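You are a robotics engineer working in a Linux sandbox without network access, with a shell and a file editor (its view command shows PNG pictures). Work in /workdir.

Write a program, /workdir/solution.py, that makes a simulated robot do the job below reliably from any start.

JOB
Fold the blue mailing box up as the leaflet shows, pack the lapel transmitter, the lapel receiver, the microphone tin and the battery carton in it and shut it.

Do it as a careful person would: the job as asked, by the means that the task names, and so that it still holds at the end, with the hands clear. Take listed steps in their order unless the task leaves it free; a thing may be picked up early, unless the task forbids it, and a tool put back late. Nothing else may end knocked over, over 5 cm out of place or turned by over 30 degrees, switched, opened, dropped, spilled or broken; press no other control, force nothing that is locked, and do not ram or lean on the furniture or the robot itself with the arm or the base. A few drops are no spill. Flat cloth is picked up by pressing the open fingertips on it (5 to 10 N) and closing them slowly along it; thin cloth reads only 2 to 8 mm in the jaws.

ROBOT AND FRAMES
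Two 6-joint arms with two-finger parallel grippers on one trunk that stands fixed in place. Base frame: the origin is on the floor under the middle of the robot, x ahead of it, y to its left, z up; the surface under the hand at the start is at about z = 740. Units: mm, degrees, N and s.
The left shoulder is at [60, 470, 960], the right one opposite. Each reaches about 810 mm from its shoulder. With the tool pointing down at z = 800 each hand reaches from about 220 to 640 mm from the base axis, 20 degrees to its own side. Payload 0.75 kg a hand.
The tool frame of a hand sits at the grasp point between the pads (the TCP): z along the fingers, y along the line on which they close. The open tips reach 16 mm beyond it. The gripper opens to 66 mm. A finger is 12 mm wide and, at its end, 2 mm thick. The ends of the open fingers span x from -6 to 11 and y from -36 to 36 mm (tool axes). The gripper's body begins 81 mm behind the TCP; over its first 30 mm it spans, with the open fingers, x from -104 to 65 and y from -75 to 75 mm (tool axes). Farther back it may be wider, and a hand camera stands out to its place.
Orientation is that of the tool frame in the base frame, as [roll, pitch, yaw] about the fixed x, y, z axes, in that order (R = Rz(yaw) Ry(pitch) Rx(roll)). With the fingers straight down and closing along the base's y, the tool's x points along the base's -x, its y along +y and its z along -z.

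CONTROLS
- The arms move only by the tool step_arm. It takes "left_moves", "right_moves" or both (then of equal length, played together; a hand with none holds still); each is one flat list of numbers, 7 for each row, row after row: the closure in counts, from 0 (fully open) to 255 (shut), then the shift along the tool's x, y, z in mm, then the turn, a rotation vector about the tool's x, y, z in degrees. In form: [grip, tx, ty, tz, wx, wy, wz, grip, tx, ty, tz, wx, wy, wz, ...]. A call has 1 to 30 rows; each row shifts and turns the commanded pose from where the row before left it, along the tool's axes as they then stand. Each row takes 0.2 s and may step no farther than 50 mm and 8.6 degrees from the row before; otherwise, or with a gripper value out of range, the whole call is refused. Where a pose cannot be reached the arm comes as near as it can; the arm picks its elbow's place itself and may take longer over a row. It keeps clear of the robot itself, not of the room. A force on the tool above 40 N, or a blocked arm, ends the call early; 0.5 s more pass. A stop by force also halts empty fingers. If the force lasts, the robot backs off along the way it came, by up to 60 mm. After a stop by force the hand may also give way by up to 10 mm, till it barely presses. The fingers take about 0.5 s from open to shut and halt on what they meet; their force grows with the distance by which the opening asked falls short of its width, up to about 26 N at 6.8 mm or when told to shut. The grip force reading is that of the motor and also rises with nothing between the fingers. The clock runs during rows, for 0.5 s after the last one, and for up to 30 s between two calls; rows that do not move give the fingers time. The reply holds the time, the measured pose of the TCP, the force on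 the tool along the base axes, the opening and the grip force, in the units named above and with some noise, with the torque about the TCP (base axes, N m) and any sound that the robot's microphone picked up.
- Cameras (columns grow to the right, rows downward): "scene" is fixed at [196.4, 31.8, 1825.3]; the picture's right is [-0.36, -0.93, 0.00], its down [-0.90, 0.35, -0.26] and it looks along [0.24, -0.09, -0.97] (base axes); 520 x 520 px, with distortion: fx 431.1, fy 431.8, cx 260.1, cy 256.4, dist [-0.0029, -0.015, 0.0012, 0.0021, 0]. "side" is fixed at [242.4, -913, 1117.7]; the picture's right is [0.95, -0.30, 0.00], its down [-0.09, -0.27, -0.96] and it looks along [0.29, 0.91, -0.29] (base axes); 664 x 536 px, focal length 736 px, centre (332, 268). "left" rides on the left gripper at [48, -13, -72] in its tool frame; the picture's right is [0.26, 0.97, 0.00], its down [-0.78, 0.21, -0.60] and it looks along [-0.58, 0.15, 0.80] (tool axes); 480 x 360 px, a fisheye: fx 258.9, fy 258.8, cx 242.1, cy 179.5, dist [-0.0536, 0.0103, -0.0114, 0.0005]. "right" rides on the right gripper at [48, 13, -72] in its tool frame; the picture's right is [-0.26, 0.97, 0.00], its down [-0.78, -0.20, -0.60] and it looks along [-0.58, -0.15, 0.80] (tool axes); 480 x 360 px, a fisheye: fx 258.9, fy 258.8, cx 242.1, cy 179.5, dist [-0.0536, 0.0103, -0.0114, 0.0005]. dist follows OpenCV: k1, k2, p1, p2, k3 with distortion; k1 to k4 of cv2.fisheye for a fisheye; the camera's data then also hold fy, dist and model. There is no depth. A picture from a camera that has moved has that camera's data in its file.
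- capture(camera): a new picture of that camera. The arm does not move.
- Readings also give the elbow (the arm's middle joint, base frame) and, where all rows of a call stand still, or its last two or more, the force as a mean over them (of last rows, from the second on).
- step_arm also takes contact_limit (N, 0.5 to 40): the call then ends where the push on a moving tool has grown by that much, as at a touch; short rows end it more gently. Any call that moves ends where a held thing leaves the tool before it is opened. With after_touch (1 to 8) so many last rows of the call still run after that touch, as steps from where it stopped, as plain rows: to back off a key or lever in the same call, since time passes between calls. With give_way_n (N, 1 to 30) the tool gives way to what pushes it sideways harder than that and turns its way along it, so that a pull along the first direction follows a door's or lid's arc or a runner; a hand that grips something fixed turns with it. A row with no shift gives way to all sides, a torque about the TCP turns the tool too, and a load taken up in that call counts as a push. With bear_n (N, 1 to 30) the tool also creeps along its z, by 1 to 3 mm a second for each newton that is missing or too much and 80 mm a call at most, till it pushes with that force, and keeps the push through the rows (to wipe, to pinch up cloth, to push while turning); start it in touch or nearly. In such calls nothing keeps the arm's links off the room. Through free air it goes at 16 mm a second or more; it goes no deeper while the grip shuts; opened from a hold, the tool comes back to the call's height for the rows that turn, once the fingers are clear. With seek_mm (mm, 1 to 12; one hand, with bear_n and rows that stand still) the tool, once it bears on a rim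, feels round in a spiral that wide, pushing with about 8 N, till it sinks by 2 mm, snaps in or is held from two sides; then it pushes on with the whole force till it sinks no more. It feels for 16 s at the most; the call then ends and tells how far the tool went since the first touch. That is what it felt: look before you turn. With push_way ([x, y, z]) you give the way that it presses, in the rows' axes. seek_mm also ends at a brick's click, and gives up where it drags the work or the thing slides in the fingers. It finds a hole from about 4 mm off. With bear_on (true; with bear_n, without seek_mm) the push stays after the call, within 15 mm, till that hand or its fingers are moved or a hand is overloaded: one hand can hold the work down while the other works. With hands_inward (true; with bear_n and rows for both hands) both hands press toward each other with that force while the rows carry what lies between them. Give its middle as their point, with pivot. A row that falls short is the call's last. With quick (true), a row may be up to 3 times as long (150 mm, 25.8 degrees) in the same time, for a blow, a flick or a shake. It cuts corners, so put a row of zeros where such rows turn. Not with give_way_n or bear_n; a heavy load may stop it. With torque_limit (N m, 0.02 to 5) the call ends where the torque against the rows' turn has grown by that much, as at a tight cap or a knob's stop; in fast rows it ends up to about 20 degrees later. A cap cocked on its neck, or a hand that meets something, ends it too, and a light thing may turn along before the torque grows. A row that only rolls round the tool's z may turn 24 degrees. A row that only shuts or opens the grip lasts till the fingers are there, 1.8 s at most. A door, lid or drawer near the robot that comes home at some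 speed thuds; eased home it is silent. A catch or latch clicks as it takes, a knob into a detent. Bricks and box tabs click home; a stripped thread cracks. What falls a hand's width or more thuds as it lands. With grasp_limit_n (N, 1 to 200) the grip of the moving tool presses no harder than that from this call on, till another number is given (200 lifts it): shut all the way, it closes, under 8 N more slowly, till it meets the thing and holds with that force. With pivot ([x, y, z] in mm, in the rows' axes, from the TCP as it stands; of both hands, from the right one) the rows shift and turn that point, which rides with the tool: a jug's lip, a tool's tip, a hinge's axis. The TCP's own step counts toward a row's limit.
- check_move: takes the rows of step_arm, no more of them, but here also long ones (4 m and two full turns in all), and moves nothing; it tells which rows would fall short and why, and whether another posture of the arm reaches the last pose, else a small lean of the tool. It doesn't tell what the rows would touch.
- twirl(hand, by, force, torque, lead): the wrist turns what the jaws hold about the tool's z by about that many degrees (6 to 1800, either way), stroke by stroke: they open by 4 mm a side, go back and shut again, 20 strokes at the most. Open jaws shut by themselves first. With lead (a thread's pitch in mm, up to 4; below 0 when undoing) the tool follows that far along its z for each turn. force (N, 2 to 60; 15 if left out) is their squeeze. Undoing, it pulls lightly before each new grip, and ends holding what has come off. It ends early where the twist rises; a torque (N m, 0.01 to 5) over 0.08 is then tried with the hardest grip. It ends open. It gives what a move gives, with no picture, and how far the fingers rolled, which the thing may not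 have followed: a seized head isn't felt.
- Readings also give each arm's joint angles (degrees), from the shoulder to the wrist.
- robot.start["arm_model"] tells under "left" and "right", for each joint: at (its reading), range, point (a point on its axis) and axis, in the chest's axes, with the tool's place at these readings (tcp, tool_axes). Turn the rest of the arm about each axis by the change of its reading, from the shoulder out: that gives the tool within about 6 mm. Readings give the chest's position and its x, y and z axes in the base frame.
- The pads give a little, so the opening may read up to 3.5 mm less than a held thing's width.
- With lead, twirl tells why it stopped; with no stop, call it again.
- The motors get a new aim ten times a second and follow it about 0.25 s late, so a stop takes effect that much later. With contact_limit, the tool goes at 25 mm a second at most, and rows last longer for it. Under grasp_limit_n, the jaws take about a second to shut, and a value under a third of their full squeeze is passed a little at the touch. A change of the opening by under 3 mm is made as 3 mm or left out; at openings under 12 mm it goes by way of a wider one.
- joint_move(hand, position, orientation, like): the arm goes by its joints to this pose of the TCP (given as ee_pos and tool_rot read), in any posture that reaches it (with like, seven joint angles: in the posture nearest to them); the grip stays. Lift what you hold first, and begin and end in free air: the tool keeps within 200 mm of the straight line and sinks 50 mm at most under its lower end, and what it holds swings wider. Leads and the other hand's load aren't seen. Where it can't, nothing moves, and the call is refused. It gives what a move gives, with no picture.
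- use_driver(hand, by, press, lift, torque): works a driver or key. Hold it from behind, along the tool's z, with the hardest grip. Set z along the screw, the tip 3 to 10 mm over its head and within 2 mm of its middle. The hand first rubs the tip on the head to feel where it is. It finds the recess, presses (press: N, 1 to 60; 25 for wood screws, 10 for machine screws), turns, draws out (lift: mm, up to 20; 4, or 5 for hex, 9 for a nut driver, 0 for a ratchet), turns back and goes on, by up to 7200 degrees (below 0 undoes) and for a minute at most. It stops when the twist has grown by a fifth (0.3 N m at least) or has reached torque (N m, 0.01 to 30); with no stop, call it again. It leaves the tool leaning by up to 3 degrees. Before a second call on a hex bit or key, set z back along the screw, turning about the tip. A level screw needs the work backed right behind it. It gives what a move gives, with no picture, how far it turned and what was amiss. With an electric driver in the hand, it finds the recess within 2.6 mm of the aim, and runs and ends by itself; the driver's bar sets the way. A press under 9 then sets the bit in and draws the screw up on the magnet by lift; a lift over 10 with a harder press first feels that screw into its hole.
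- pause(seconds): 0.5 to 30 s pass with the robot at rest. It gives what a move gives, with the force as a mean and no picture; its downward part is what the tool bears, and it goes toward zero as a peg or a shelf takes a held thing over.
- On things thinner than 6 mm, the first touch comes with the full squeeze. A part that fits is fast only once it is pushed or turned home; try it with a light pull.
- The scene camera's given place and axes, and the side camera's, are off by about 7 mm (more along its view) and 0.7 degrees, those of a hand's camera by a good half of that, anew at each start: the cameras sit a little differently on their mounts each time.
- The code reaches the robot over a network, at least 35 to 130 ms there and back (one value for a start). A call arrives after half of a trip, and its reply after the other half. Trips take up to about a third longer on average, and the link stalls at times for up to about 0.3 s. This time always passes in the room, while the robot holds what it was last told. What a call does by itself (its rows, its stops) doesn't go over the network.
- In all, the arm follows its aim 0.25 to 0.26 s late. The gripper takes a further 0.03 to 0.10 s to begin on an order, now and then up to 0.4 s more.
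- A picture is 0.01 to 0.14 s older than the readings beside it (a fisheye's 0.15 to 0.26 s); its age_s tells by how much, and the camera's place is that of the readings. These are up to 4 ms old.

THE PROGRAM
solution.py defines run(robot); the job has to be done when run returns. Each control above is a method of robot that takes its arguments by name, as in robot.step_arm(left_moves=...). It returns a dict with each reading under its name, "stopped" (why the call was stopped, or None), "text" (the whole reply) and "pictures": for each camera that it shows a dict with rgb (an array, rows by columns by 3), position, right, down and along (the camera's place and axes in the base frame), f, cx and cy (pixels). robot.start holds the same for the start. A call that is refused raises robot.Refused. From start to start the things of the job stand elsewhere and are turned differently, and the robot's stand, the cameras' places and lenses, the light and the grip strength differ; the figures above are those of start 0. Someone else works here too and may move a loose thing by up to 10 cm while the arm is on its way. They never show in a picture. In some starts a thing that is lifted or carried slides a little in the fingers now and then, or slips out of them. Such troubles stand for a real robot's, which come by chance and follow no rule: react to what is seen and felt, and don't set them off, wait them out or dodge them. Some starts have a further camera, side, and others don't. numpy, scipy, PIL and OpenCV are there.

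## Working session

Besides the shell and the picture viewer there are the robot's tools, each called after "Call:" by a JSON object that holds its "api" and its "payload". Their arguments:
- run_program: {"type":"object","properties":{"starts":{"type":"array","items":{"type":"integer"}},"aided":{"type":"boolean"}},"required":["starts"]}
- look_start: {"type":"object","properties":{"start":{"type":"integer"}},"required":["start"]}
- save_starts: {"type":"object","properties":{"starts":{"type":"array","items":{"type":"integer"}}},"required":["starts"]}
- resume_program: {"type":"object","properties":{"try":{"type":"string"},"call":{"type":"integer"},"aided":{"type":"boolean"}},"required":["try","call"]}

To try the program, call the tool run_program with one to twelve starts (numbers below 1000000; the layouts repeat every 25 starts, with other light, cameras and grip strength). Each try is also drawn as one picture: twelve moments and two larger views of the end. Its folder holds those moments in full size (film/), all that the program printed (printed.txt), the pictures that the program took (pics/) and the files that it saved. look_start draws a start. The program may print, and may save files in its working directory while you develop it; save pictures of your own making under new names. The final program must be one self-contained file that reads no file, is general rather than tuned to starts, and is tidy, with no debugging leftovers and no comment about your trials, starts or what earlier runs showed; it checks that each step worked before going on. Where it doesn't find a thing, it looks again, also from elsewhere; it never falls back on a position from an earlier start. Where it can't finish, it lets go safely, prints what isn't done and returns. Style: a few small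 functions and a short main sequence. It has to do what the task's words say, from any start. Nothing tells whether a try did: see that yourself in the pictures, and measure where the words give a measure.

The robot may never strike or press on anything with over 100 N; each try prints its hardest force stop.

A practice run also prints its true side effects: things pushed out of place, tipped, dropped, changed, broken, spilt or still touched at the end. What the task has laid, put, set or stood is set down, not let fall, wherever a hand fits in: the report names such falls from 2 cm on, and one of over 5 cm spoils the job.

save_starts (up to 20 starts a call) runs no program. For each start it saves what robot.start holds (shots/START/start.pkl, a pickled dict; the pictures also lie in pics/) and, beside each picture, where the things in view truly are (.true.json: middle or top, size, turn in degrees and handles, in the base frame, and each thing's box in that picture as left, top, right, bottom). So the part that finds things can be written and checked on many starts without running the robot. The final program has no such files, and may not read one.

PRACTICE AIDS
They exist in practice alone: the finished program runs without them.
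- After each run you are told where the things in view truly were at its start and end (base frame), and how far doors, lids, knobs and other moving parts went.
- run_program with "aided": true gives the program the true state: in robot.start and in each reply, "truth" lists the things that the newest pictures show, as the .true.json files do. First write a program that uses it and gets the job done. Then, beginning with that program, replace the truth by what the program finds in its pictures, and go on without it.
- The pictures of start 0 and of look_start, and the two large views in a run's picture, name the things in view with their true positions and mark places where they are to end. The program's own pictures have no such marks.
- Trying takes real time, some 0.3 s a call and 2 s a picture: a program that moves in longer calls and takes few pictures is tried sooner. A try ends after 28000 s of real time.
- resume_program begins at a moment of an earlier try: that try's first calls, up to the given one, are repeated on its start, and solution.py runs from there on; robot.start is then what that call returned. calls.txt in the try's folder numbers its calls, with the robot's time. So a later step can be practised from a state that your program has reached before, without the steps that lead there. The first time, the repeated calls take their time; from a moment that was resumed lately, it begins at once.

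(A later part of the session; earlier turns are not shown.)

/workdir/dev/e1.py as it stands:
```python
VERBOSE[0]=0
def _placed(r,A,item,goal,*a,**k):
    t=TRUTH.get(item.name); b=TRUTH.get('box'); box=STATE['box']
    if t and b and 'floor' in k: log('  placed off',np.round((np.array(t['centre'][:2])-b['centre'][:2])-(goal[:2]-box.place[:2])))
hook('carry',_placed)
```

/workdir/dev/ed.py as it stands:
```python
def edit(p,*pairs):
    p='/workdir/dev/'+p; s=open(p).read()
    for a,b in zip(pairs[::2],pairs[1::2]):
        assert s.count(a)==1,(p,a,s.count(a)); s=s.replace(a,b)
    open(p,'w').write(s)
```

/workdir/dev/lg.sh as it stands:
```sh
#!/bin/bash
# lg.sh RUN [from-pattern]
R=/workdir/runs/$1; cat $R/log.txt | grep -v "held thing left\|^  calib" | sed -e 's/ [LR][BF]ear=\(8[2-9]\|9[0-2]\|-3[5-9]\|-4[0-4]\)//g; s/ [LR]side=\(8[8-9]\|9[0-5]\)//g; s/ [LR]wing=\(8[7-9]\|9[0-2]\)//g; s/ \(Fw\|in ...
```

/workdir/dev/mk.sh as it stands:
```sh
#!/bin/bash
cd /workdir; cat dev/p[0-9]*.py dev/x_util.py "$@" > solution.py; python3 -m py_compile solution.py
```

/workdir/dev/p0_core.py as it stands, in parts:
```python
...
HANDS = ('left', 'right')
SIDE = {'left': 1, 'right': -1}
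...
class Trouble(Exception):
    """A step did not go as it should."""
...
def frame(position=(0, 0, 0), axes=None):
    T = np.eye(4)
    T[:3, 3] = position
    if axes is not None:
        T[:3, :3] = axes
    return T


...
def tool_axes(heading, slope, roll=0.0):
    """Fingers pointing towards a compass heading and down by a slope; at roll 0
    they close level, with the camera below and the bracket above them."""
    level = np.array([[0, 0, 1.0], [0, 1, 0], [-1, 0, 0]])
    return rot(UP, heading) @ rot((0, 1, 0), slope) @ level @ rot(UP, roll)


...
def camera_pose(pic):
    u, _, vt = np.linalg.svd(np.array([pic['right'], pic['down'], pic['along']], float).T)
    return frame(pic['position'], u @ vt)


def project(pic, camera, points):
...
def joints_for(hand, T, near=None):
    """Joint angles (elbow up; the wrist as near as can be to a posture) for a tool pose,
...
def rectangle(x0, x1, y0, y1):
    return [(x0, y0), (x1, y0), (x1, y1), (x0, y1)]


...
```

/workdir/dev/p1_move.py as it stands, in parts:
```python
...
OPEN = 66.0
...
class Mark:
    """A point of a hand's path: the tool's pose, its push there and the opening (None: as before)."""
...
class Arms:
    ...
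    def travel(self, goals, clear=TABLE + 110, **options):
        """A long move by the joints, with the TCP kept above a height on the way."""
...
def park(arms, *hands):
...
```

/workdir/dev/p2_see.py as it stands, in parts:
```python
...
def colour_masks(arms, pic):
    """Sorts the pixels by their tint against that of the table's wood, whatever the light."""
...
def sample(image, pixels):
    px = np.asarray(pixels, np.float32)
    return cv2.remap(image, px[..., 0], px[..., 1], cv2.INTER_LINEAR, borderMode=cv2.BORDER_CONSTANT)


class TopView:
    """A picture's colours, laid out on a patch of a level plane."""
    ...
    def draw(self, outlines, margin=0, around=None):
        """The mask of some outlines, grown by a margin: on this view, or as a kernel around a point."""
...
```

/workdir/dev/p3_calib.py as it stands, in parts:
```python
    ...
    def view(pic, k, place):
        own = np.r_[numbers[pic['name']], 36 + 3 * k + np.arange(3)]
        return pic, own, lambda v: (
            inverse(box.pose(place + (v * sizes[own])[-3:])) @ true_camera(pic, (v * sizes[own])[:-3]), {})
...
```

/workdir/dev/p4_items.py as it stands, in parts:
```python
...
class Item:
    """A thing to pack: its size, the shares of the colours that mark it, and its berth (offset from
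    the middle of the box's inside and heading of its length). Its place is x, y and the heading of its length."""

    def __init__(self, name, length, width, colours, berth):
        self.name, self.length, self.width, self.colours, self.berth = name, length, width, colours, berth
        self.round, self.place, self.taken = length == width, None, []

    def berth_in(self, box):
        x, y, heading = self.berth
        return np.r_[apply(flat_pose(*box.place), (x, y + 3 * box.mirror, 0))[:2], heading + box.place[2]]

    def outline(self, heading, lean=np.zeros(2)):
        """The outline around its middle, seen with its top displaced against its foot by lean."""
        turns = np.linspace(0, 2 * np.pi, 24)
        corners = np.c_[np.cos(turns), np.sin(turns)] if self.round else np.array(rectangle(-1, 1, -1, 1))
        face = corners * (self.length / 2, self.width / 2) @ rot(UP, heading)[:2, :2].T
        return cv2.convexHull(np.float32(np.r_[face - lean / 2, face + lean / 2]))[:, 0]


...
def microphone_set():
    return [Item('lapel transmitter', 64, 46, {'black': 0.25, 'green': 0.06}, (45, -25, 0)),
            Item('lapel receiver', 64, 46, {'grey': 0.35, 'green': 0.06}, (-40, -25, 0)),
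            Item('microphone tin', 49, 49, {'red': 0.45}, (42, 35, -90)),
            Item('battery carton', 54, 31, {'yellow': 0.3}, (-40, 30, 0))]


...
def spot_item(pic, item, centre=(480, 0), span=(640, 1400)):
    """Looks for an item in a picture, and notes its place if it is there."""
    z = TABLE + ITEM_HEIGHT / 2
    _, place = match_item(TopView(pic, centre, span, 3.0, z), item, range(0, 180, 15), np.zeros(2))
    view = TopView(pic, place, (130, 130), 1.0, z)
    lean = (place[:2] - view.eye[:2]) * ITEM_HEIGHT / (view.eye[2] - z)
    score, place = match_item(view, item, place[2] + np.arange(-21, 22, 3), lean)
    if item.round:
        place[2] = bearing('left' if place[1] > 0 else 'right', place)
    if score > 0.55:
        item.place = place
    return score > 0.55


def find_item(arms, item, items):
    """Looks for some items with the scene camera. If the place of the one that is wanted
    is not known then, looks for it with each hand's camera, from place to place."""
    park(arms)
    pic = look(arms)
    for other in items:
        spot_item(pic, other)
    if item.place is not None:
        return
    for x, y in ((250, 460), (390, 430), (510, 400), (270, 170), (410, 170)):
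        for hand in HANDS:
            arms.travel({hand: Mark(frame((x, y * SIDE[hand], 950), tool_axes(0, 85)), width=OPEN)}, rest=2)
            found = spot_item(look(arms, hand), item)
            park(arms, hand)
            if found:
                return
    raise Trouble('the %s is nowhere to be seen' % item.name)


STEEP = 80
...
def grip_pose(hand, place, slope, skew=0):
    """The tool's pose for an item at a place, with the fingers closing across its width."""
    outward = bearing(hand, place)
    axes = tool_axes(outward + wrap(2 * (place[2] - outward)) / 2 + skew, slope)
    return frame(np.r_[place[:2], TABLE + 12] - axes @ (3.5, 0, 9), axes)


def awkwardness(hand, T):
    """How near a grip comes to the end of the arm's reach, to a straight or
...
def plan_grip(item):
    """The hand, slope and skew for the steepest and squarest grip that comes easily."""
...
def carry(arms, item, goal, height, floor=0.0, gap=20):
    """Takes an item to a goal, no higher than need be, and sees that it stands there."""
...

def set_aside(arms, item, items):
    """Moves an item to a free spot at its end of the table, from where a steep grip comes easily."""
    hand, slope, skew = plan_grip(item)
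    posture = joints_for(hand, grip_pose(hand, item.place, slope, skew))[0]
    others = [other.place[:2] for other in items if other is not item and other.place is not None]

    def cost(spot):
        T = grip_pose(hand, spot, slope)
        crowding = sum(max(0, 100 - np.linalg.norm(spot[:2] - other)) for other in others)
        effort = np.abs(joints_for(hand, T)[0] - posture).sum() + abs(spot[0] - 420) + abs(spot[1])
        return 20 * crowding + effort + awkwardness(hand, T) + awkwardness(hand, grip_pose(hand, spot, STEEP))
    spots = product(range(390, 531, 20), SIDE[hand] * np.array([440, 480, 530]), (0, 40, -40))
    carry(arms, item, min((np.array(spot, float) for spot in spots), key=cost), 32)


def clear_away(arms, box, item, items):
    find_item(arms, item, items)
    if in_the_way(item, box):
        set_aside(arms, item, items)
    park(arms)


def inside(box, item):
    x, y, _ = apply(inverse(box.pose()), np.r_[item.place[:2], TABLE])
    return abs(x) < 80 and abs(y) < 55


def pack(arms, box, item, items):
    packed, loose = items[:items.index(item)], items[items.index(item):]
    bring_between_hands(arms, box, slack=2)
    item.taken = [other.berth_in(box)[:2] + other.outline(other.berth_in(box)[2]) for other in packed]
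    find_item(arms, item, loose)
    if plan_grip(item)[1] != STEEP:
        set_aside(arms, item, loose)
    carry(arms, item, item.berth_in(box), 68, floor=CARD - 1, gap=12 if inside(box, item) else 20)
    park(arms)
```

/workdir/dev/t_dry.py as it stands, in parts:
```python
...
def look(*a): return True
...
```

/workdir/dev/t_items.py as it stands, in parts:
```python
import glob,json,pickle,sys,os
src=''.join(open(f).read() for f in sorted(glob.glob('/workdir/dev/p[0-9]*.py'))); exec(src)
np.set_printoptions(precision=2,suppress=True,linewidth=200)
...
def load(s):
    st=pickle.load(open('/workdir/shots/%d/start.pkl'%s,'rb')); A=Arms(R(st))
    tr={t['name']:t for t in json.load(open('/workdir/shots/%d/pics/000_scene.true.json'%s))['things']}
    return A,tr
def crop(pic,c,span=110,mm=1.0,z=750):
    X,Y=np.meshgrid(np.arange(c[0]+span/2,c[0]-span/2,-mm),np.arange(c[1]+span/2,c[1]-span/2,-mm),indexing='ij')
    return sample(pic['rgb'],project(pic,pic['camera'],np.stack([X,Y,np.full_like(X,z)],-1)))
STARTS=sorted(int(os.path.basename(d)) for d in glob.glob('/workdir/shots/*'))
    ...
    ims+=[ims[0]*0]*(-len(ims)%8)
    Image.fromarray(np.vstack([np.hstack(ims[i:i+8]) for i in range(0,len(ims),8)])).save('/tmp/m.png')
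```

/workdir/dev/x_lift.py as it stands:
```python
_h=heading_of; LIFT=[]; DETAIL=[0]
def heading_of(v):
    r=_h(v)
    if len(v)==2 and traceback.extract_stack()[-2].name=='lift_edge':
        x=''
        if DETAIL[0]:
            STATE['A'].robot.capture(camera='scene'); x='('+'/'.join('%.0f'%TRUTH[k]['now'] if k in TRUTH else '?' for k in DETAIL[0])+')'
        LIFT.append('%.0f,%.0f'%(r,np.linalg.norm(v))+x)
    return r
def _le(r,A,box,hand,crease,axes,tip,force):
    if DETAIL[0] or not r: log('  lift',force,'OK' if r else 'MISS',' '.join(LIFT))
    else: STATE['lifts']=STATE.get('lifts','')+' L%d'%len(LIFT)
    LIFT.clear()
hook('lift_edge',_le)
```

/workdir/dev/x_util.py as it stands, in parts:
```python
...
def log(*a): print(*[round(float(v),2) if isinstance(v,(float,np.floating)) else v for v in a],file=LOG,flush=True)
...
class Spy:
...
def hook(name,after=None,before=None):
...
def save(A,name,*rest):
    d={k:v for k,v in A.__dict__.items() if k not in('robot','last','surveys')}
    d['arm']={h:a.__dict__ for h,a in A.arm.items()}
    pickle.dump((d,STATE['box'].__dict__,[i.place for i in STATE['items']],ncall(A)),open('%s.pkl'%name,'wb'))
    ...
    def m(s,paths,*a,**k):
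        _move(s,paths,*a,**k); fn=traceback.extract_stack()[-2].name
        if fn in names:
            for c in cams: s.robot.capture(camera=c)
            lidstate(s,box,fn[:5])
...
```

```bash
cd /workdir; cat > /tmp/tab.py <<'E'
import sys; sys.path.insert(0,'/workdir/dev')
from t_items import *
from PIL import Image
ims=[]
for s in range(25):
    A,tr=load(s); pic=look(A)
    X,Y=np.meshgrid(np.arange(800,200,-5.),np.arange(800,-800,-5.),indexing='ij')
    im=sample(pic['rgb'],project(pic,pic['camera'],np.stack([X,Y,np.full_like(X,740)],-1))).copy()
    for x in (390,530):
        for y in (440,530,-440,-530): cv2.circle(im,(int((800-y)/5),int((800-x)/5)),1,(255,0,255),-1)
    cv2.putText(im,str(s),(150,115),0,0.45,(255,255,255)); ims.append(im)
ims+=[ims[0]*0]*3
Image.fromarray(np.vstack([np.hstack(ims[i:i+4]) for i in range(0,28,4)])).save('/tmp/m.png')
E
python3 /tmp/tab.py
```

```text
(no output)
```

View /tmp/m.png

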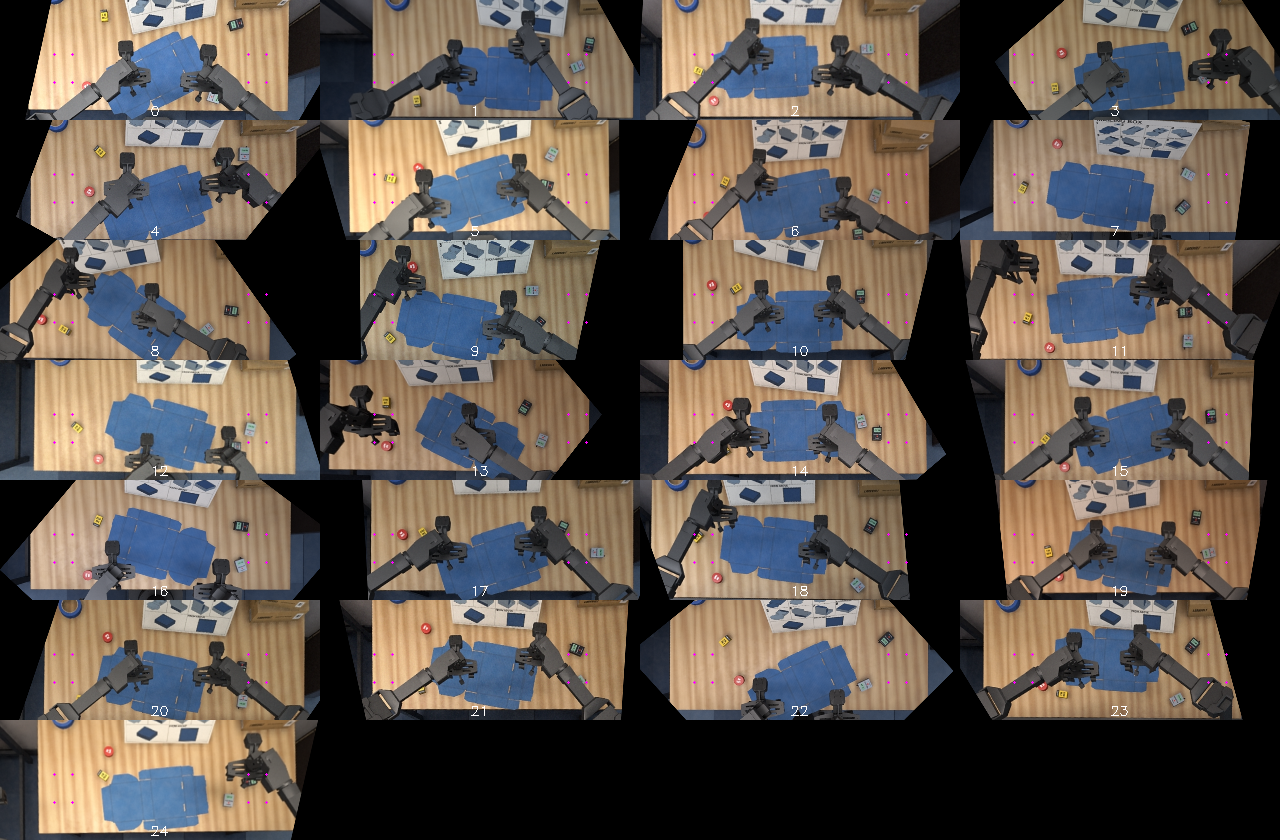

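```bash
cd /workdir; cat > dev/t_crop.py <<'E'
import sys; sys.path.insert(0,'/workdir/dev')
from t_items import *
from PIL import Image
def runpic(run,name):
    """colour masks for a picture of a run (no arm masking)"""
    d=json.load(open('/workdir/runs/%s/pics/%s.json'%(run,name))); d['rgb']=np.array(Image.open('/workdir/runs/%s/pics/%s.png'%(run,name)).convert('RGB')); d['name']=name.split('_')[1]
    d['given']=d['camera']=camera_pose(d); return d
class FA:
    def __init__(s): s.wood={}; s.arm={}
def coloured(pic,A=None):
    pic['colours']=colour_masks(A or FA(),pic); return pic
def paint(pic):
    c=pic['colours']; im=np.zeros(pic['rgb'].shape,np.uint8)
    for k,col in (('thing',(255,255,255)),('wood',(150,100,50)),('card',(0,0,255)),('grey',(130,130,160)),('black',(20,20,20)),('green',(0,255,0)),('red',(255,0,0)),('yellow',(255,255,0))): im[c[k]>0.5]=col
    return dict(pic,rgb=im)
E
for s in 121 127 128 126; do echo $s; grep "carton" runs/117_start$s/log.txt | grep spot | head -0; ls runs/117_start$s/pics | grep png | sed -n '18,36p' | tr '\n' ' '; grep -n "carton" runs/117_start$s/log.txt | grep "spot" | grep -v NOT | head -3; done; ls runs/117_start121; grep -n capture runs/117_start121/calls.txt | sed -n '18,34p' | cut -c1-60 | tr '\n' ';'
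```

```text
121
039_right.png 043_scene.png 048_scene.png 049_scene.png 050_scene.png 053_left.png 065_scene.png 068_left.png 078_left.png 081_scene.png 083_left.png 093_left.png 097_scene.png 105_scene.png 113_scene.png 114_scene.png 116_left.png 118_left.png 121_left.png 15:  spot left carton 0.62 [407. 530.  39.] err [0. 2. 0.]
61:  spot left carton 0.62 [406. 529.  42.] err [-1.  1.  3.]
127
039_right.png 043_scene.png 048_scene.png 050_right.png 061_right.png 064_scene.png 067_right.png 077_right.png 081_scene.png 083_left.png 093_left.png 097_scene.png 099_left.png 103_scene.png 112_scene.png 120_scene.png 121_scene.png 123_left.png 125_left.png 62:  spot scene carton 0.73 [442. 462.  60.] err [ 3. -1. -3.]
128
039_right.png 043_scene.png 048_scene.png 051_right.png 061_right.png 065_scene.png 066_scene.png 069_left.png 079_left.png 082_scene.png 084_left.png 094_left.png 098_scene.png 106_scene.png 114_scene.png 115_scene.png 117_left.png 119_left.png 122_left.png 13:  spot left carton 0.57 [390. 532.  39.] err [3. 2. 0.]
59:  spot left carton 0.58 [389. 530.  39.] err [2. 0. 0.]
126
039_right.png 043_scene.png 048_scene.png 050_right.png 061_right.png 065_scene.png 067_left.png 072_right.png 076_scene.png 078_left.png 088_left.png 092_scene.png 094_left.png 104_left.png 112_scene.png 114_left.png 119_right.png 123_left.png 128_right.png 8:  spot scene carton 0.74 [278. 313.  12.] err [ 4. -8.  5.]
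14:  spot scene carton 0.74 [278. 313.  12.] err [ 4. -8.  5.]
20:  spot scene carton 0.74 [278. 313.  12.] err [ 4. -8.  5.]
c121.pkl
c161.pkl
c201.pkl
c222.pkl
c250.pkl
c298.pkl
c326.pkl
c34.pkl
c379.pkl
c38.pkl
c39.pkl
c4.pkl
c419.pkl
c444.pkl
c466.pkl
c481.pkl
c497.pkl
c50.pkl
c511.pkl
c525.pkl
c539.pkl
c63.pkl
c76.pkl
calls.txt
film
film.png
forces.txt
log.txt
pics
printed.txt
solution.py
40:40 74.6 s capture;42:42 80.4 s capture;51:51 100.0 s capture;53:53 105.8 s capture;61:61 122.1 s capture;64:64 126.3 s capture;66:66 130.5 s capture;74:74 144.9 s capture;77:77 148.5 s capture;84:84 165.4 s capture;91:91 181.6 s capture;92:92 181.9 s capture;94:94 186.7 s capture;96:96 189.7 s capture;98:98 193.6 s capture;100:100 198.2 s capture;102:102 202.8 s capture;
```

```bash
cd /workdir; cat > /tmp/a.py <<'E'
import sys; sys.path.insert(0,'/workdir/dev')
from t_crop import *
rows=[]
for run,name,c in (('117_start121','093_left',(407,530)),('117_start121','097_scene',(407,530)),('117_start128','094_left',(390,532)),('117_start127','097_scene',(424,505)),('117_start126','088_left',(385,536)),('117_start126','092_scene',(385,536))):
    p=coloured(runpic(run,name)); rows.append(np.vstack([crop(p,c,200,1.0),crop(paint(p),c,200,1.0)]))
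Image.fromarray(np.hstack(rows)).save('/tmp/m.png')
E
python3 /tmp/a.py
```

```text
(no output)
```

View /tmp/m.png

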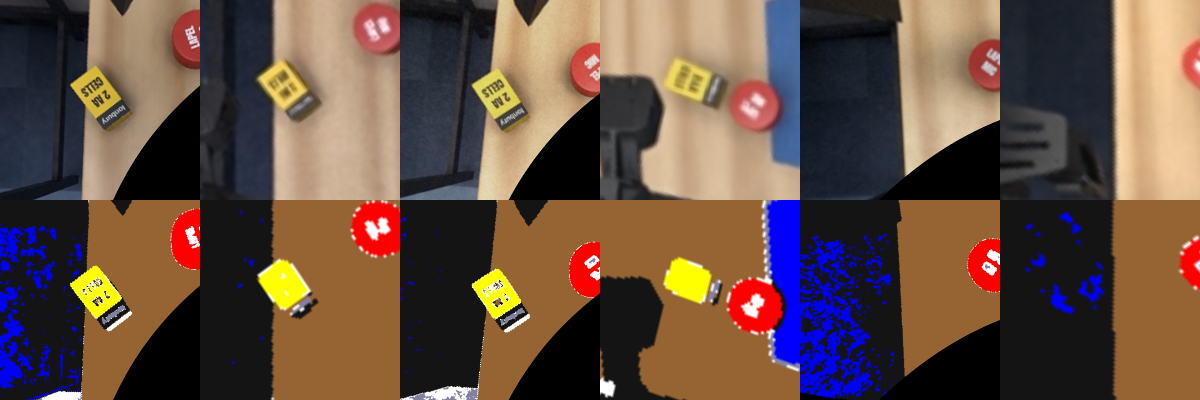

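```bash
cd /workdir; cat > /tmp/a.py <<'E'
import sys; sys.path.insert(0,'/workdir/dev')
import t_items as T
from t_items import *
from multiprocessing import Pool
sc=[0]; _m=T.match_item
def mi(*a):
    r=_m(*a); sc[0]=r; return r
T.match_item=mi
def job(s):
    A,tr=load(s); out=[]
    for cam in ('left','right'):
        tr.update({t['name']:t for t in json.load(open('/workdir/shots/%d/pics/000_%s.true.json'%(s,cam)))['things']})
    for cam in ('scene','left','right'):
        pic=look(A,cam)
        for it in microphone_set():
            t=tr.get(it.name)
            if t: it.taken=[np.array(t['centre'][:2])+np.array(rectangle(-1,1,-1,1))*(50 if cam=='scene' else 65)]
            T.spot_item(pic,it); out.append((sc[0][0],s,cam,it.name,sc[0][1].round(),bool(t)))
    return out
r=sum(Pool(8).map(job,STARTS),[])
for it in microphone_set():
    print(it.name,[('%.2f'%x[0],x[1],x[2],x[4][:2].tolist()) for x in sorted([x for x in r if x[3]==it.name and x[5]],key=lambda x:-x[0])[:6]])
E
python3 /tmp/a.py
```

```text
lapel transmitter [('0.51', 119, 'right', [454.0, -456.0]), ('0.49', 114, 'right', [483.0, -705.0]), ('0.46', 102, 'left', [160.0, 643.0]), ('0.46', 10, 'right', [444.0, -686.0]), ('0.44', 106, 'right', [404.0, -718.0]), ('0.44', 22, 'left', [435.0, 688.0])]
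lapel receiver [('0.51', 9, 'right', [692.0, -205.0]), ('0.50', 22, 'right', [700.0, -275.0]), ('0.50', 112, 'right', [403.0, -366.0]), ('0.49', 6, 'right', [647.0, -189.0]), ('0.48', 0, 'right', [803.0, -238.0]), ('0.48', 2, 'right', [712.0, -151.0])]
microphone tin [('0.23', 12, 'left', [288.0, 256.0]), ('0.14', 112, 'left', [279.0, 255.0]), ('0.10', 21, 'left', [361.0, 298.0]), ('0.09', 108, 'scene', [424.0, 580.0]), ('0.09', 22, 'right', [397.0, 233.0]), ('0.08', 109, 'left', [595.0, 312.0])]
battery carton [('0.39', 12, 'left', [412.0, 339.0]), ('0.09', 24, 'scene', [493.0, 267.0]), ('0.03', 109, 'scene', [331.0, 496.0]), ('0.02', 101, 'scene', [216.0, 334.0]), ('0.02', 116, 'scene', [575.0, 259.0]), ('0.02', 9, 'scene', [316.0, 404.0])]
```

```bash
cd /workdir; python3 - <<'E'
import sys; sys.path.insert(0,'dev')
from ed import edit
s=open('dev/p4_items.py').read()
old=s[s.index('def set_aside'):s.index('def clear_away')]
edit('p4_items.py',old,'''def room_around(pics, item, centre):
    """A function that tells how far around a spot these pictures show nothing but bare table and the item."""
    views = [TopView(pic, centre, (440, 340), 2.0) for pic in pics]
    own = views[0].draw([item.place[:2] + item.outline(item.place[2])], 14)
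    bare = np.max([own] + [view.colour['wood'] for view in views], axis=0) > 0.5
    room = 2.0 * cv2.distanceTransform(cv2.medianBlur(np.uint8(bare), 7), cv2.DIST_L2, 3)
    return lambda spot: room[tuple(((spot[:2] - views[0].corner) / 2.0).astype(int))]


def set_aside(arms, item):
    """Moves an item to a free spot at its end of the table, from where a steep grip comes easily."""
    hand, slope, skew = plan_grip(item)
    posture = joints_for(hand, grip_pose(hand, item.place, slope, skew))[0]
    room = room_around((look(arms), overlook(arms, hand, *LOOKOUTS[0])), item, (450, 490 * SIDE[hand]))

    def cost(spot):
        T = grip_pose(hand, spot, slope)
        effort = np.abs(joints_for(hand, T)[0] - posture).sum() + abs(spot[0] - 420) + abs(spot[1])
        return 20 * max(0, 68 - room(spot)) + effort + awkwardness(hand, T) + awkwardness(hand, grip_pose(hand, spot, STEEP))
    spots = np.array(list(product(range(350, 571, 20), SIDE[hand] * np.array([440, 470, 500, 530]), (0, 40, -40))), float)
    spots = [spot for spot in spots if room(spot) > 44]
    if not spots:
        raise Trouble('there is no room for the %s beside the box' % item.name)
    carry(arms, item, min(spots, key=cost), 32)


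''',
"        set_aside(arms, item, items)","        set_aside(arms, item)",
"        set_aside(arms, item, loose)","        set_aside(arms, item)",
'''    for x, y in ((250, 460), (390, 430), (510, 400), (270, 170), (410, 170)):
        for hand in HANDS:
            arms.travel({hand: Mark(frame((x, y * SIDE[hand], 950), tool_axes(0, 85)), width=OPEN)}, rest=2)
            found = spot_item(look(arms, hand), item)
            park(arms, hand)
            if found:
                return
''','''    for (x, y), hand in product(LOOKOUTS, HANDS):
        if spot_item(overlook(arms, hand, x, y), item):
            return
''',
'''def find_item(arms''','''LOOKOUTS = ((250, 460), (390, 430), (510, 400), (270, 170), (410, 170))


def overlook(arms, hand, x, y):
    """A picture from an open hand, high over its side of the table."""
    arms.travel({hand: Mark(frame((x, y * SIDE[hand], 950), tool_axes(0, 85)), width=OPEN)}, rest=2)
    pic = look(arms, hand)
    park(arms, hand)
    return pic


def find_item(arms''',
'''    if score > 0.55:
        item.place = place
    return score > 0.55
''','''    if score > item.least_score:
        item.place = place
    return score > item.least_score
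''',
'''    """A thing to pack: its size, the shares of the colours that mark it, and its berth (offset from
    the middle of the box's inside and heading of its length). Its place is x, y and the heading of its length."""

    def __init__(self, name, length, width, colours, berth):
        self.name, self.length, self.width, self.colours, self.berth = name, length, width, colours, berth
        self.round, self.place, self.taken = length == width, None, []
''','''    """A thing to pack: its size, the shares of the colours that mark it, how well a blob has to match it, and its
    berth, counted from the middle of the box's inside. A place is x, y and the heading of its length."""

    def __init__(self, name, length, width, colours, least_score, berth):
        self.name, self.length, self.width, self.round = name, length, width, length == width
        self.colours, self.least_score, self.berth = colours, least_score, berth
        self.place, self.taken = None, []
''',
"'green': 0.06}, (45","'green': 0.06}, 0.55, (45","'green': 0.06}, (-40","'green': 0.06}, 0.55, (-40","0.45}, (42","0.45}, 0.4, (42","0.3}, (-40","0.3}, 0.4, (-40")
E
cat > /tmp/a.py <<'E'
import sys; sys.path.insert(0,'/workdir/dev')
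from t_items import *
for hand in HANDS[:1]:
  for y in (440,470,500,530):
    print(y,[ [int(min(99,awkwardness(hand,grip_pose(hand,np.array([x,y,h],float),STEEP)))) for h in (0,40,-40)] for x in range(330,591,20)])
E
python3 /tmp/a.py
```

```text
440 [[99, 0, 0], [99, 0, 0], [0, 0, 0], [0, 0, 0], [0, 0, 0], [0, 0, 0], [0, 0, 0], [0, 0, 0], [0, 0, 0], [0, 0, 0], [0, 0, 0], [19, 13, 13], [39, 33, 33], [47, 42, 42]]
470 [[99, 0, 0], [99, 0, 0], [0, 0, 0], [0, 0, 0], [0, 0, 0], [0, 0, 0], [0, 0, 0], [0, 0, 0], [0, 0, 0], [0, 0, 0], [0, 0, 0], [19, 13, 13], [39, 33, 33], [47, 42, 42]]
500 [[99, 0, 0], [99, 0, 0], [0, 0, 0], [0, 0, 0], [0, 0, 0], [0, 0, 0], [0, 0, 0], [0, 0, 0], [0, 0, 0], [0, 0, 0], [0, 0, 0], [19, 13, 13], [39, 33, 33], [47, 42, 42]]
530 [[99, 0, 0], [0, 0, 0], [0, 0, 0], [0, 0, 0], [0, 0, 0], [0, 0, 0], [0, 0, 0], [0, 0, 0], [0, 0, 0], [0, 0, 0], [0, 0, 0], [19, 13, 13], [39, 33, 33], [47, 42, 42]]
```

```bash
cd /workdir; sed -i 's/range(350, 571, 20)/range(370, 551, 20)/' dev/p4_items.py; cat >> dev/e1.py <<'E'
hook('carry',before=lambda A,item,goal,*a,**k:0 if 'floor' in k else log('  to',goal[:2].astype(int)))
E
sed -i 's/-3\[5-9\]\\|-4\[0-4\]/-[23][0-9]\\|-4[0-4]/; s/\\(88\\|89\\|90\\|91\\)\/\/g/\\(8[6-9]\\|9[0-3]\\)\/\/g/' dev/lg.sh; grep -o "ear=[^;]*;\|wtop[^;]*;" dev/lg.sh; dev/mk.sh dev/x_lift.py dev/e1.py
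```

```text
ear=\(8[2-9]\|9[0-2]\|-[23][0-9]\|-4[0-4]\)//g;
wtop\)=\(8[6-9]\|9[0-3]\)//g;
```

Call:
{"api": "run_program", "payload": {"starts": [126,127,132,133,134,135,136,137,138,139,140,141], "aided": true}}

```text
start 126: the program ran to its end; ended at 1257 s after 598 calls; force stops 0; side effects: none; picture: runs/118_start126/film.png
truly, at the start (base frame, mm): blue mailing box middle [389.0, -157.0, 741.0], turned -3.0 degrees; lapel transmitter middle [559.0, -528.0, 750.0], turned -101.0 degrees; blue mailing box inside top [389.0, -155.0, 743.0], turned -3.0 degrees; lapel receiver middle [445.0, -467.0, 750.0], turned 23.0 degrees; microphone tin middle [399.0, 285.0, 749.0], turned -160.0 degrees; battery carton middle [274.0, 321.0, 748.0], turned 97.0 degrees; blue mailing box front wall middle [383.0, -265.0, 741.0], turned to -0.0 degrees (shut 90.0, open 0.0); blue mailing box wall top middle [382.0, -295.0, 741.0], turned to -0.0 degrees (shut 90.0, open 0.0); blue mailing box inner wall middle [380.0, -324.0, 741.0], turned to -0.0 degrees (shut 90.0, open 0.0); blue mailing box left front ear middle [256.0, -257.0, 741.0], turned to -0.0 degrees (shut 90.0, open 0.0); blue mailing box left lid wing middle [284.0, 64.0, 741.0], turned to 0.0 degrees (shut 90.0, open 0.0); blue mailing box left back ear middle [267.0, -42.0, 741.0], turned to 0.0 degrees (shut 90.0, open 0.0); blue mailing box right front ear middle [511.0, -271.0, 741.0], turned to -0.0 degrees (shut 90.0, open 0.0); blue mailing box left side middle [261.0, -150.0, 741.0], turned to 0.0 degrees (shut 90.0, open 0.0); blue mailing box lid middle [401.0, 54.0, 741.0], turned to 0.0 degrees (shut 90.0, open 0.0); blue mailing box back wall middle [395.0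, -48.0, 741.0], turned to -0.0 degrees (shut 90.0, open 0.0)
truly, at the end (base frame, mm): blue mailing box middle [404.0, -10.0, 741.0], turned 2.0 degrees; lapel transmitter middle [448.0, -30.0, 753.0], turned -85.0 degrees; blue mailing box inside top [404.0, -9.0, 743.0], turned 2.0 degrees; lapel receiver middle [353.0, -36.0, 753.0], turned 92.0 degrees; microphone tin middle [438.0, 27.0, 752.0], turned 146.0 degrees; battery carton middle [357.0, 18.0, 751.0], turned 89.0 degrees; blue mailing box left front ear middle [335.0, -91.0, 768.0], turned to 89.6 degrees (shut 90.0, open 0.0); blue mailing box wall top middle [407.0, -89.0, 795.0], turned to 90.0 degrees (shut 90.0, open 0.0); blue mailing box front wall middle [407.0, -92.0, 768.0], turned to 89.5 degrees (shut 90.0, open 0.0); blue mailing box inner wall middle [407.0, -85.0, 768.0], turned to 89.2 degrees (shut 90.0, open 0.0); blue mailing box lid flap middle [407.0, -80.0, 767.0], turned to 85.6 degrees (shut 90.0, open 0.0); blue mailing box left back ear middle [329.0, 65.0, 768.0], turned to 89.5 degrees (shut 90.0, open 0.0)
truly, parts that move: blue mailing box front wall turns from 90 (shut) to 0 (open) degrees: -0 at the start, -0 to 90.5 on the way, 89.5 at the end; blue mailing box wall top turns from 90 (shut) to 0 (open) degrees: -0 at the start, -0 to 96.8 on the way, 90 at the end; blue mailing box inner wall turns from 90 (shut) to 0 (open) degrees: -0 at the start, -0 to 109.7 on the way, 89.2 at the end; blue mailing box left front ear turns from 90 (shut) to 0 (open) degrees: -0 at the start, -58.5 to 152.5 on the way, 89.6 at the end; blue mailing box left lid wing turns from 90 (shut) to 0 (open) degrees: 0 at the start, 0 to 147.6 on the way, 88.1 at the end; blue mailing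 box left back ear turns from 90 (shut) to 0 (open) degrees: 0 at the start, -58.4 to 153.7 on the way, 89.5 at the end; blue mailing box right front ear turns from 90 (shut) to 0 (open) degrees: -0 at the start, -69.2 to 150 on the way, 89.6 at the end; blue mailing box left side turns from 90 (shut) to 0 (open) degrees: 0 at the start, 0 to 154.8 on the way, 89.8 at the end

start 127: the program ran to its end; ended at 1191 s after 581 calls; force stops 0; side effects: none; picture: runs/118_start127/film.png
truly, at the start (base frame, mm): blue mailing box middle [450.0, 103.0, 741.0], turned 3.0 degrees; lapel transmitter middle [385.0, -352.0, 750.0], turned 41.0 degrees; blue mailing box inside top [450.0, 105.0, 743.0], turned 3.0 degrees; lapel receiver middle [537.0, -336.0, 750.0], turned -178.0 degrees; microphone tin middle [277.0, 434.0, 749.0], turned 39.0 degrees; battery carton middle [424.0, 505.0, 748.0], turned 158.0 degrees; blue mailing box left front ear middle [329.0, -12.0, 741.0], turned to -0.0 degrees (shut 90.0, open 0.0); blue mailing box left side middle [322.0, 96.0, 741.0], turned to 0.0 degrees (shut 90.0, open 0.0); blue mailing box wall top middle [458.0, -34.0, 741.0], turned to -0.0 degrees (shut 90.0, open 0.0); blue mailing box front wall middle [456.0, -5.0, 741.0], turned to -0.0 degrees (shut 90.0, open 0.0); blue mailing box inner wall middle [460.0, -64.0, 741.0], turned to -0.0 degrees (shut 90.0, open 0.0); blue mailing box left back ear middle [316.0, 203.0, 741.0], turned to 0.0 degrees (shut 90.0, open 0.0); blue mailing box left lid wing middle [320.0, 311.0, 741.0], turned to 0.0 degrees (shut 90.0, open 0.0); blue mailing box back wall middle [443.0, 212.0, 741.0], turned to -0.0 degrees (shut 90.0, open 0.0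); blue mailing box lid middle [437.0, 314.0, 741.0], turned to 0.0 degrees (shut 90.0, open 0.0); blue mailing box lid flap middle [431.0, 413.0, 741.0], turned to 0.0 degrees (shut 90.0, open 0.0)
truly, at the end (base frame, mm): blue mailing box middle [405.0, -13.0, 741.0], turned 2.0 degrees; lapel transmitter middle [441.0, -35.0, 753.0], turned 91.0 degrees; blue mailing box inside top [405.0, -11.0, 743.0], turned 2.0 degrees; lapel receiver middle [357.0, -39.0, 753.0], turned 92.0 degrees; microphone tin middle [440.0, 22.0, 752.0], turned -43.0 degrees; battery carton middle [359.0, 14.0, 751.0], turned 92.0 degrees; blue mailing box left front ear middle [335.0, -94.0, 768.0], turned to 89.6 degrees (shut 90.0, open 0.0); blue mailing box wall top middle [408.0, -91.0, 795.0], turned to 90.5 degrees (shut 90.0, open 0.0); blue mailing box front wall middle [408.0, -95.0, 768.0], turned to 89.5 degrees (shut 90.0, open 0.0); blue mailing box left back ear middle [330.0, 63.0, 768.0], turned to 89.5 degrees (shut 90.0, open 0.0); blue mailing box inner wall middle [408.0, -88.0, 768.0], turned to 88.7 degrees (shut 90.0, open 0.0)
truly, parts that move: blue mailing box left front ear turns from 90 (shut) to 0 (open) degrees: -0 at the start, -53.4 to 150.3 on the way, 89.6 at the end; blue mailing box left side turns from 90 (shut) to 0 (open) degrees: 0 at the start, 0 to 153.3 on the way, 89.7 at the end; blue mailing box wall top turns from 90 (shut) to 0 (open) degrees: -0 at the start, -0 to 96.3 on the way, 90.5 at the end; blue mailing box front wall turns from 90 (shut) to 0 (open) degrees: -0 at the start, -0 to 90.5 on the way, 89.5 at the end; blue mailing box inner wall turns from 90 (shut) to 0 (open) degrees: -0 at the start, -0 to 110.5 on the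 way, 88.7 at the end; blue mailing box left back ear turns from 90 (shut) to 0 (open) degrees: 0 at the start, -53.4 to 153.1 on the way, 89.5 at the end; blue mailing box left lid wing turns from 90 (shut) to 0 (open) degrees: 0 at the start, 0 to 148.2 on the way, 88.1 at the end; blue mailing box back wall turns from 90 (shut) to 0 (open) degrees: -0 at the start, -0.1 to 90.5 on the way, 88.2 at the end

start 132: the program ran to its end; ended at 1286 s after 613 calls; force stops 0; side effects: none; picture: runs/118_start132/film.png
truly, at the start (base frame, mm): blue mailing box middle [424.0, 38.0, 741.0], turned -9.0 degrees; lapel transmitter middle [374.0, -306.0, 750.0], turned 45.0 degrees; blue mailing box inside top [425.0, 40.0, 743.0], turned -9.0 degrees; lapel receiver middle [544.0, -331.0, 750.0], turned -29.0 degrees; microphone tin middle [694.0, 320.0, 749.0], turned -38.0 degrees; battery carton middle [475.0, 491.0, 748.0], turned -116.0 degrees; blue mailing box left lid wing middle [341.0, 268.0, 741.0], turned to 0.0 degrees (shut 90.0, open 0.0); blue mailing box left back ear middle [314.0, 164.0, 741.0], turned to 0.0 degrees (shut 90.0, open 0.0); blue mailing box lid middle [457.0, 247.0, 741.0], turned to 0.0 degrees (shut 90.0, open 0.0); blue mailing box back wall middle [441.0, 145.0, 741.0], turned to -0.0 degrees (shut 90.0, open 0.0); blue mailing box lid flap middle [472.0, 344.0, 741.0], turned to 0.0 degrees (shut 90.0, open 0.0); blue mailing box left side middle [298.0, 58.0, 741.0], turned to 0.0 degrees (shut 90.0, open 0.0); blue mailing box right lid wing middle [573.0, 232.0, 741.0], turned to 0.0 degrees (shut 90.0, open 0.0); blue mailing box left front ear middle [281.0, -48.0, 741.0], turned to -0.0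 degrees (shut 90.0, open 0.0); blue mailing box right back ear middle [567.0, 125.0, 741.0], turned to 0.0 degrees (shut 90.0, open 0.0); blue mailing box wall top middle [403.0, -98.0, 741.0], turned to -0.0 degrees (shut 90.0, open 0.0)
truly, at the end (base frame, mm): blue mailing box middle [406.0, -25.0, 741.0], turned 2.0 degrees; lapel transmitter middle [442.0, -47.0, 753.0], turned 91.0 degrees; blue mailing box inside top [406.0, -23.0, 743.0], turned 2.0 degrees; lapel receiver middle [365.0, -51.0, 753.0], turned -88.0 degrees; microphone tin middle [444.0, 12.0, 752.0], turned -65.0 degrees; battery carton middle [356.0, 4.0, 751.0], turned -87.0 degrees; blue mailing box left front ear middle [336.0, -105.0, 768.0], turned to 89.6 degrees (shut 90.0, open 0.0); blue mailing box wall top middle [408.0, -103.0, 795.0], turned to 89.1 degrees (shut 90.0, open 0.0); blue mailing box front wall middle [409.0, -106.0, 768.0], turned to 89.5 degrees (shut 90.0, open 0.0); blue mailing box inner wall middle [408.0, -99.0, 769.0], turned to 90.1 degrees (shut 90.0, open 0.0); blue mailing box lid flap middle [408.0, -95.0, 766.0], turned to 85.1 degrees (shut 90.0, open 0.0)
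truly, parts that move: blue mailing box left lid wing turns from 90 (shut) to 0 (open) degrees: 0 at the start, 0 to 150.2 on the way, 88.4 at the end; blue mailing box left back ear turns from 90 (shut) to 0 (open) degrees: 0 at the start, -53.8 to 152.1 on the way, 89.5 at the end; blue mailing box lid turns from 90 (shut) to 0 (open) degrees: 0 at the start, -1.3 to 94.7 on the way, 94.6 at the end; blue mailing box back wall turns from 90 (shut) to 0 (open) degrees: -0 at the start, -0.2 to 90.5 on the way, 87.7 at the end; blue mailing box lid flap turns from 90 (shut) to 0 (open) degrees: 0 at the start, 0 to 117.6 on the way, 85.1 at the end; blue mailing box left side turns from 90 (shut) to 0 (open) degrees: 0 at the start, 0 to 153.4 on the way, 89.8 at the end; blue mailing box right lid wing turns from 90 (shut) to 0 (open) degrees: 0 at the start, 0 to 161.2 on the way, 88.8 at the end; blue mailing box left front ear turns from 90 (shut) to 0 (open) degrees: -0 at the start, -53.9 to 150 on the way, 89.6 at the end

start 133: the program ran to its end; ended at 1197 s after 563 calls; force stops 1, the hardest at 40 N; side effects: none; picture: runs/118_start133/film.png
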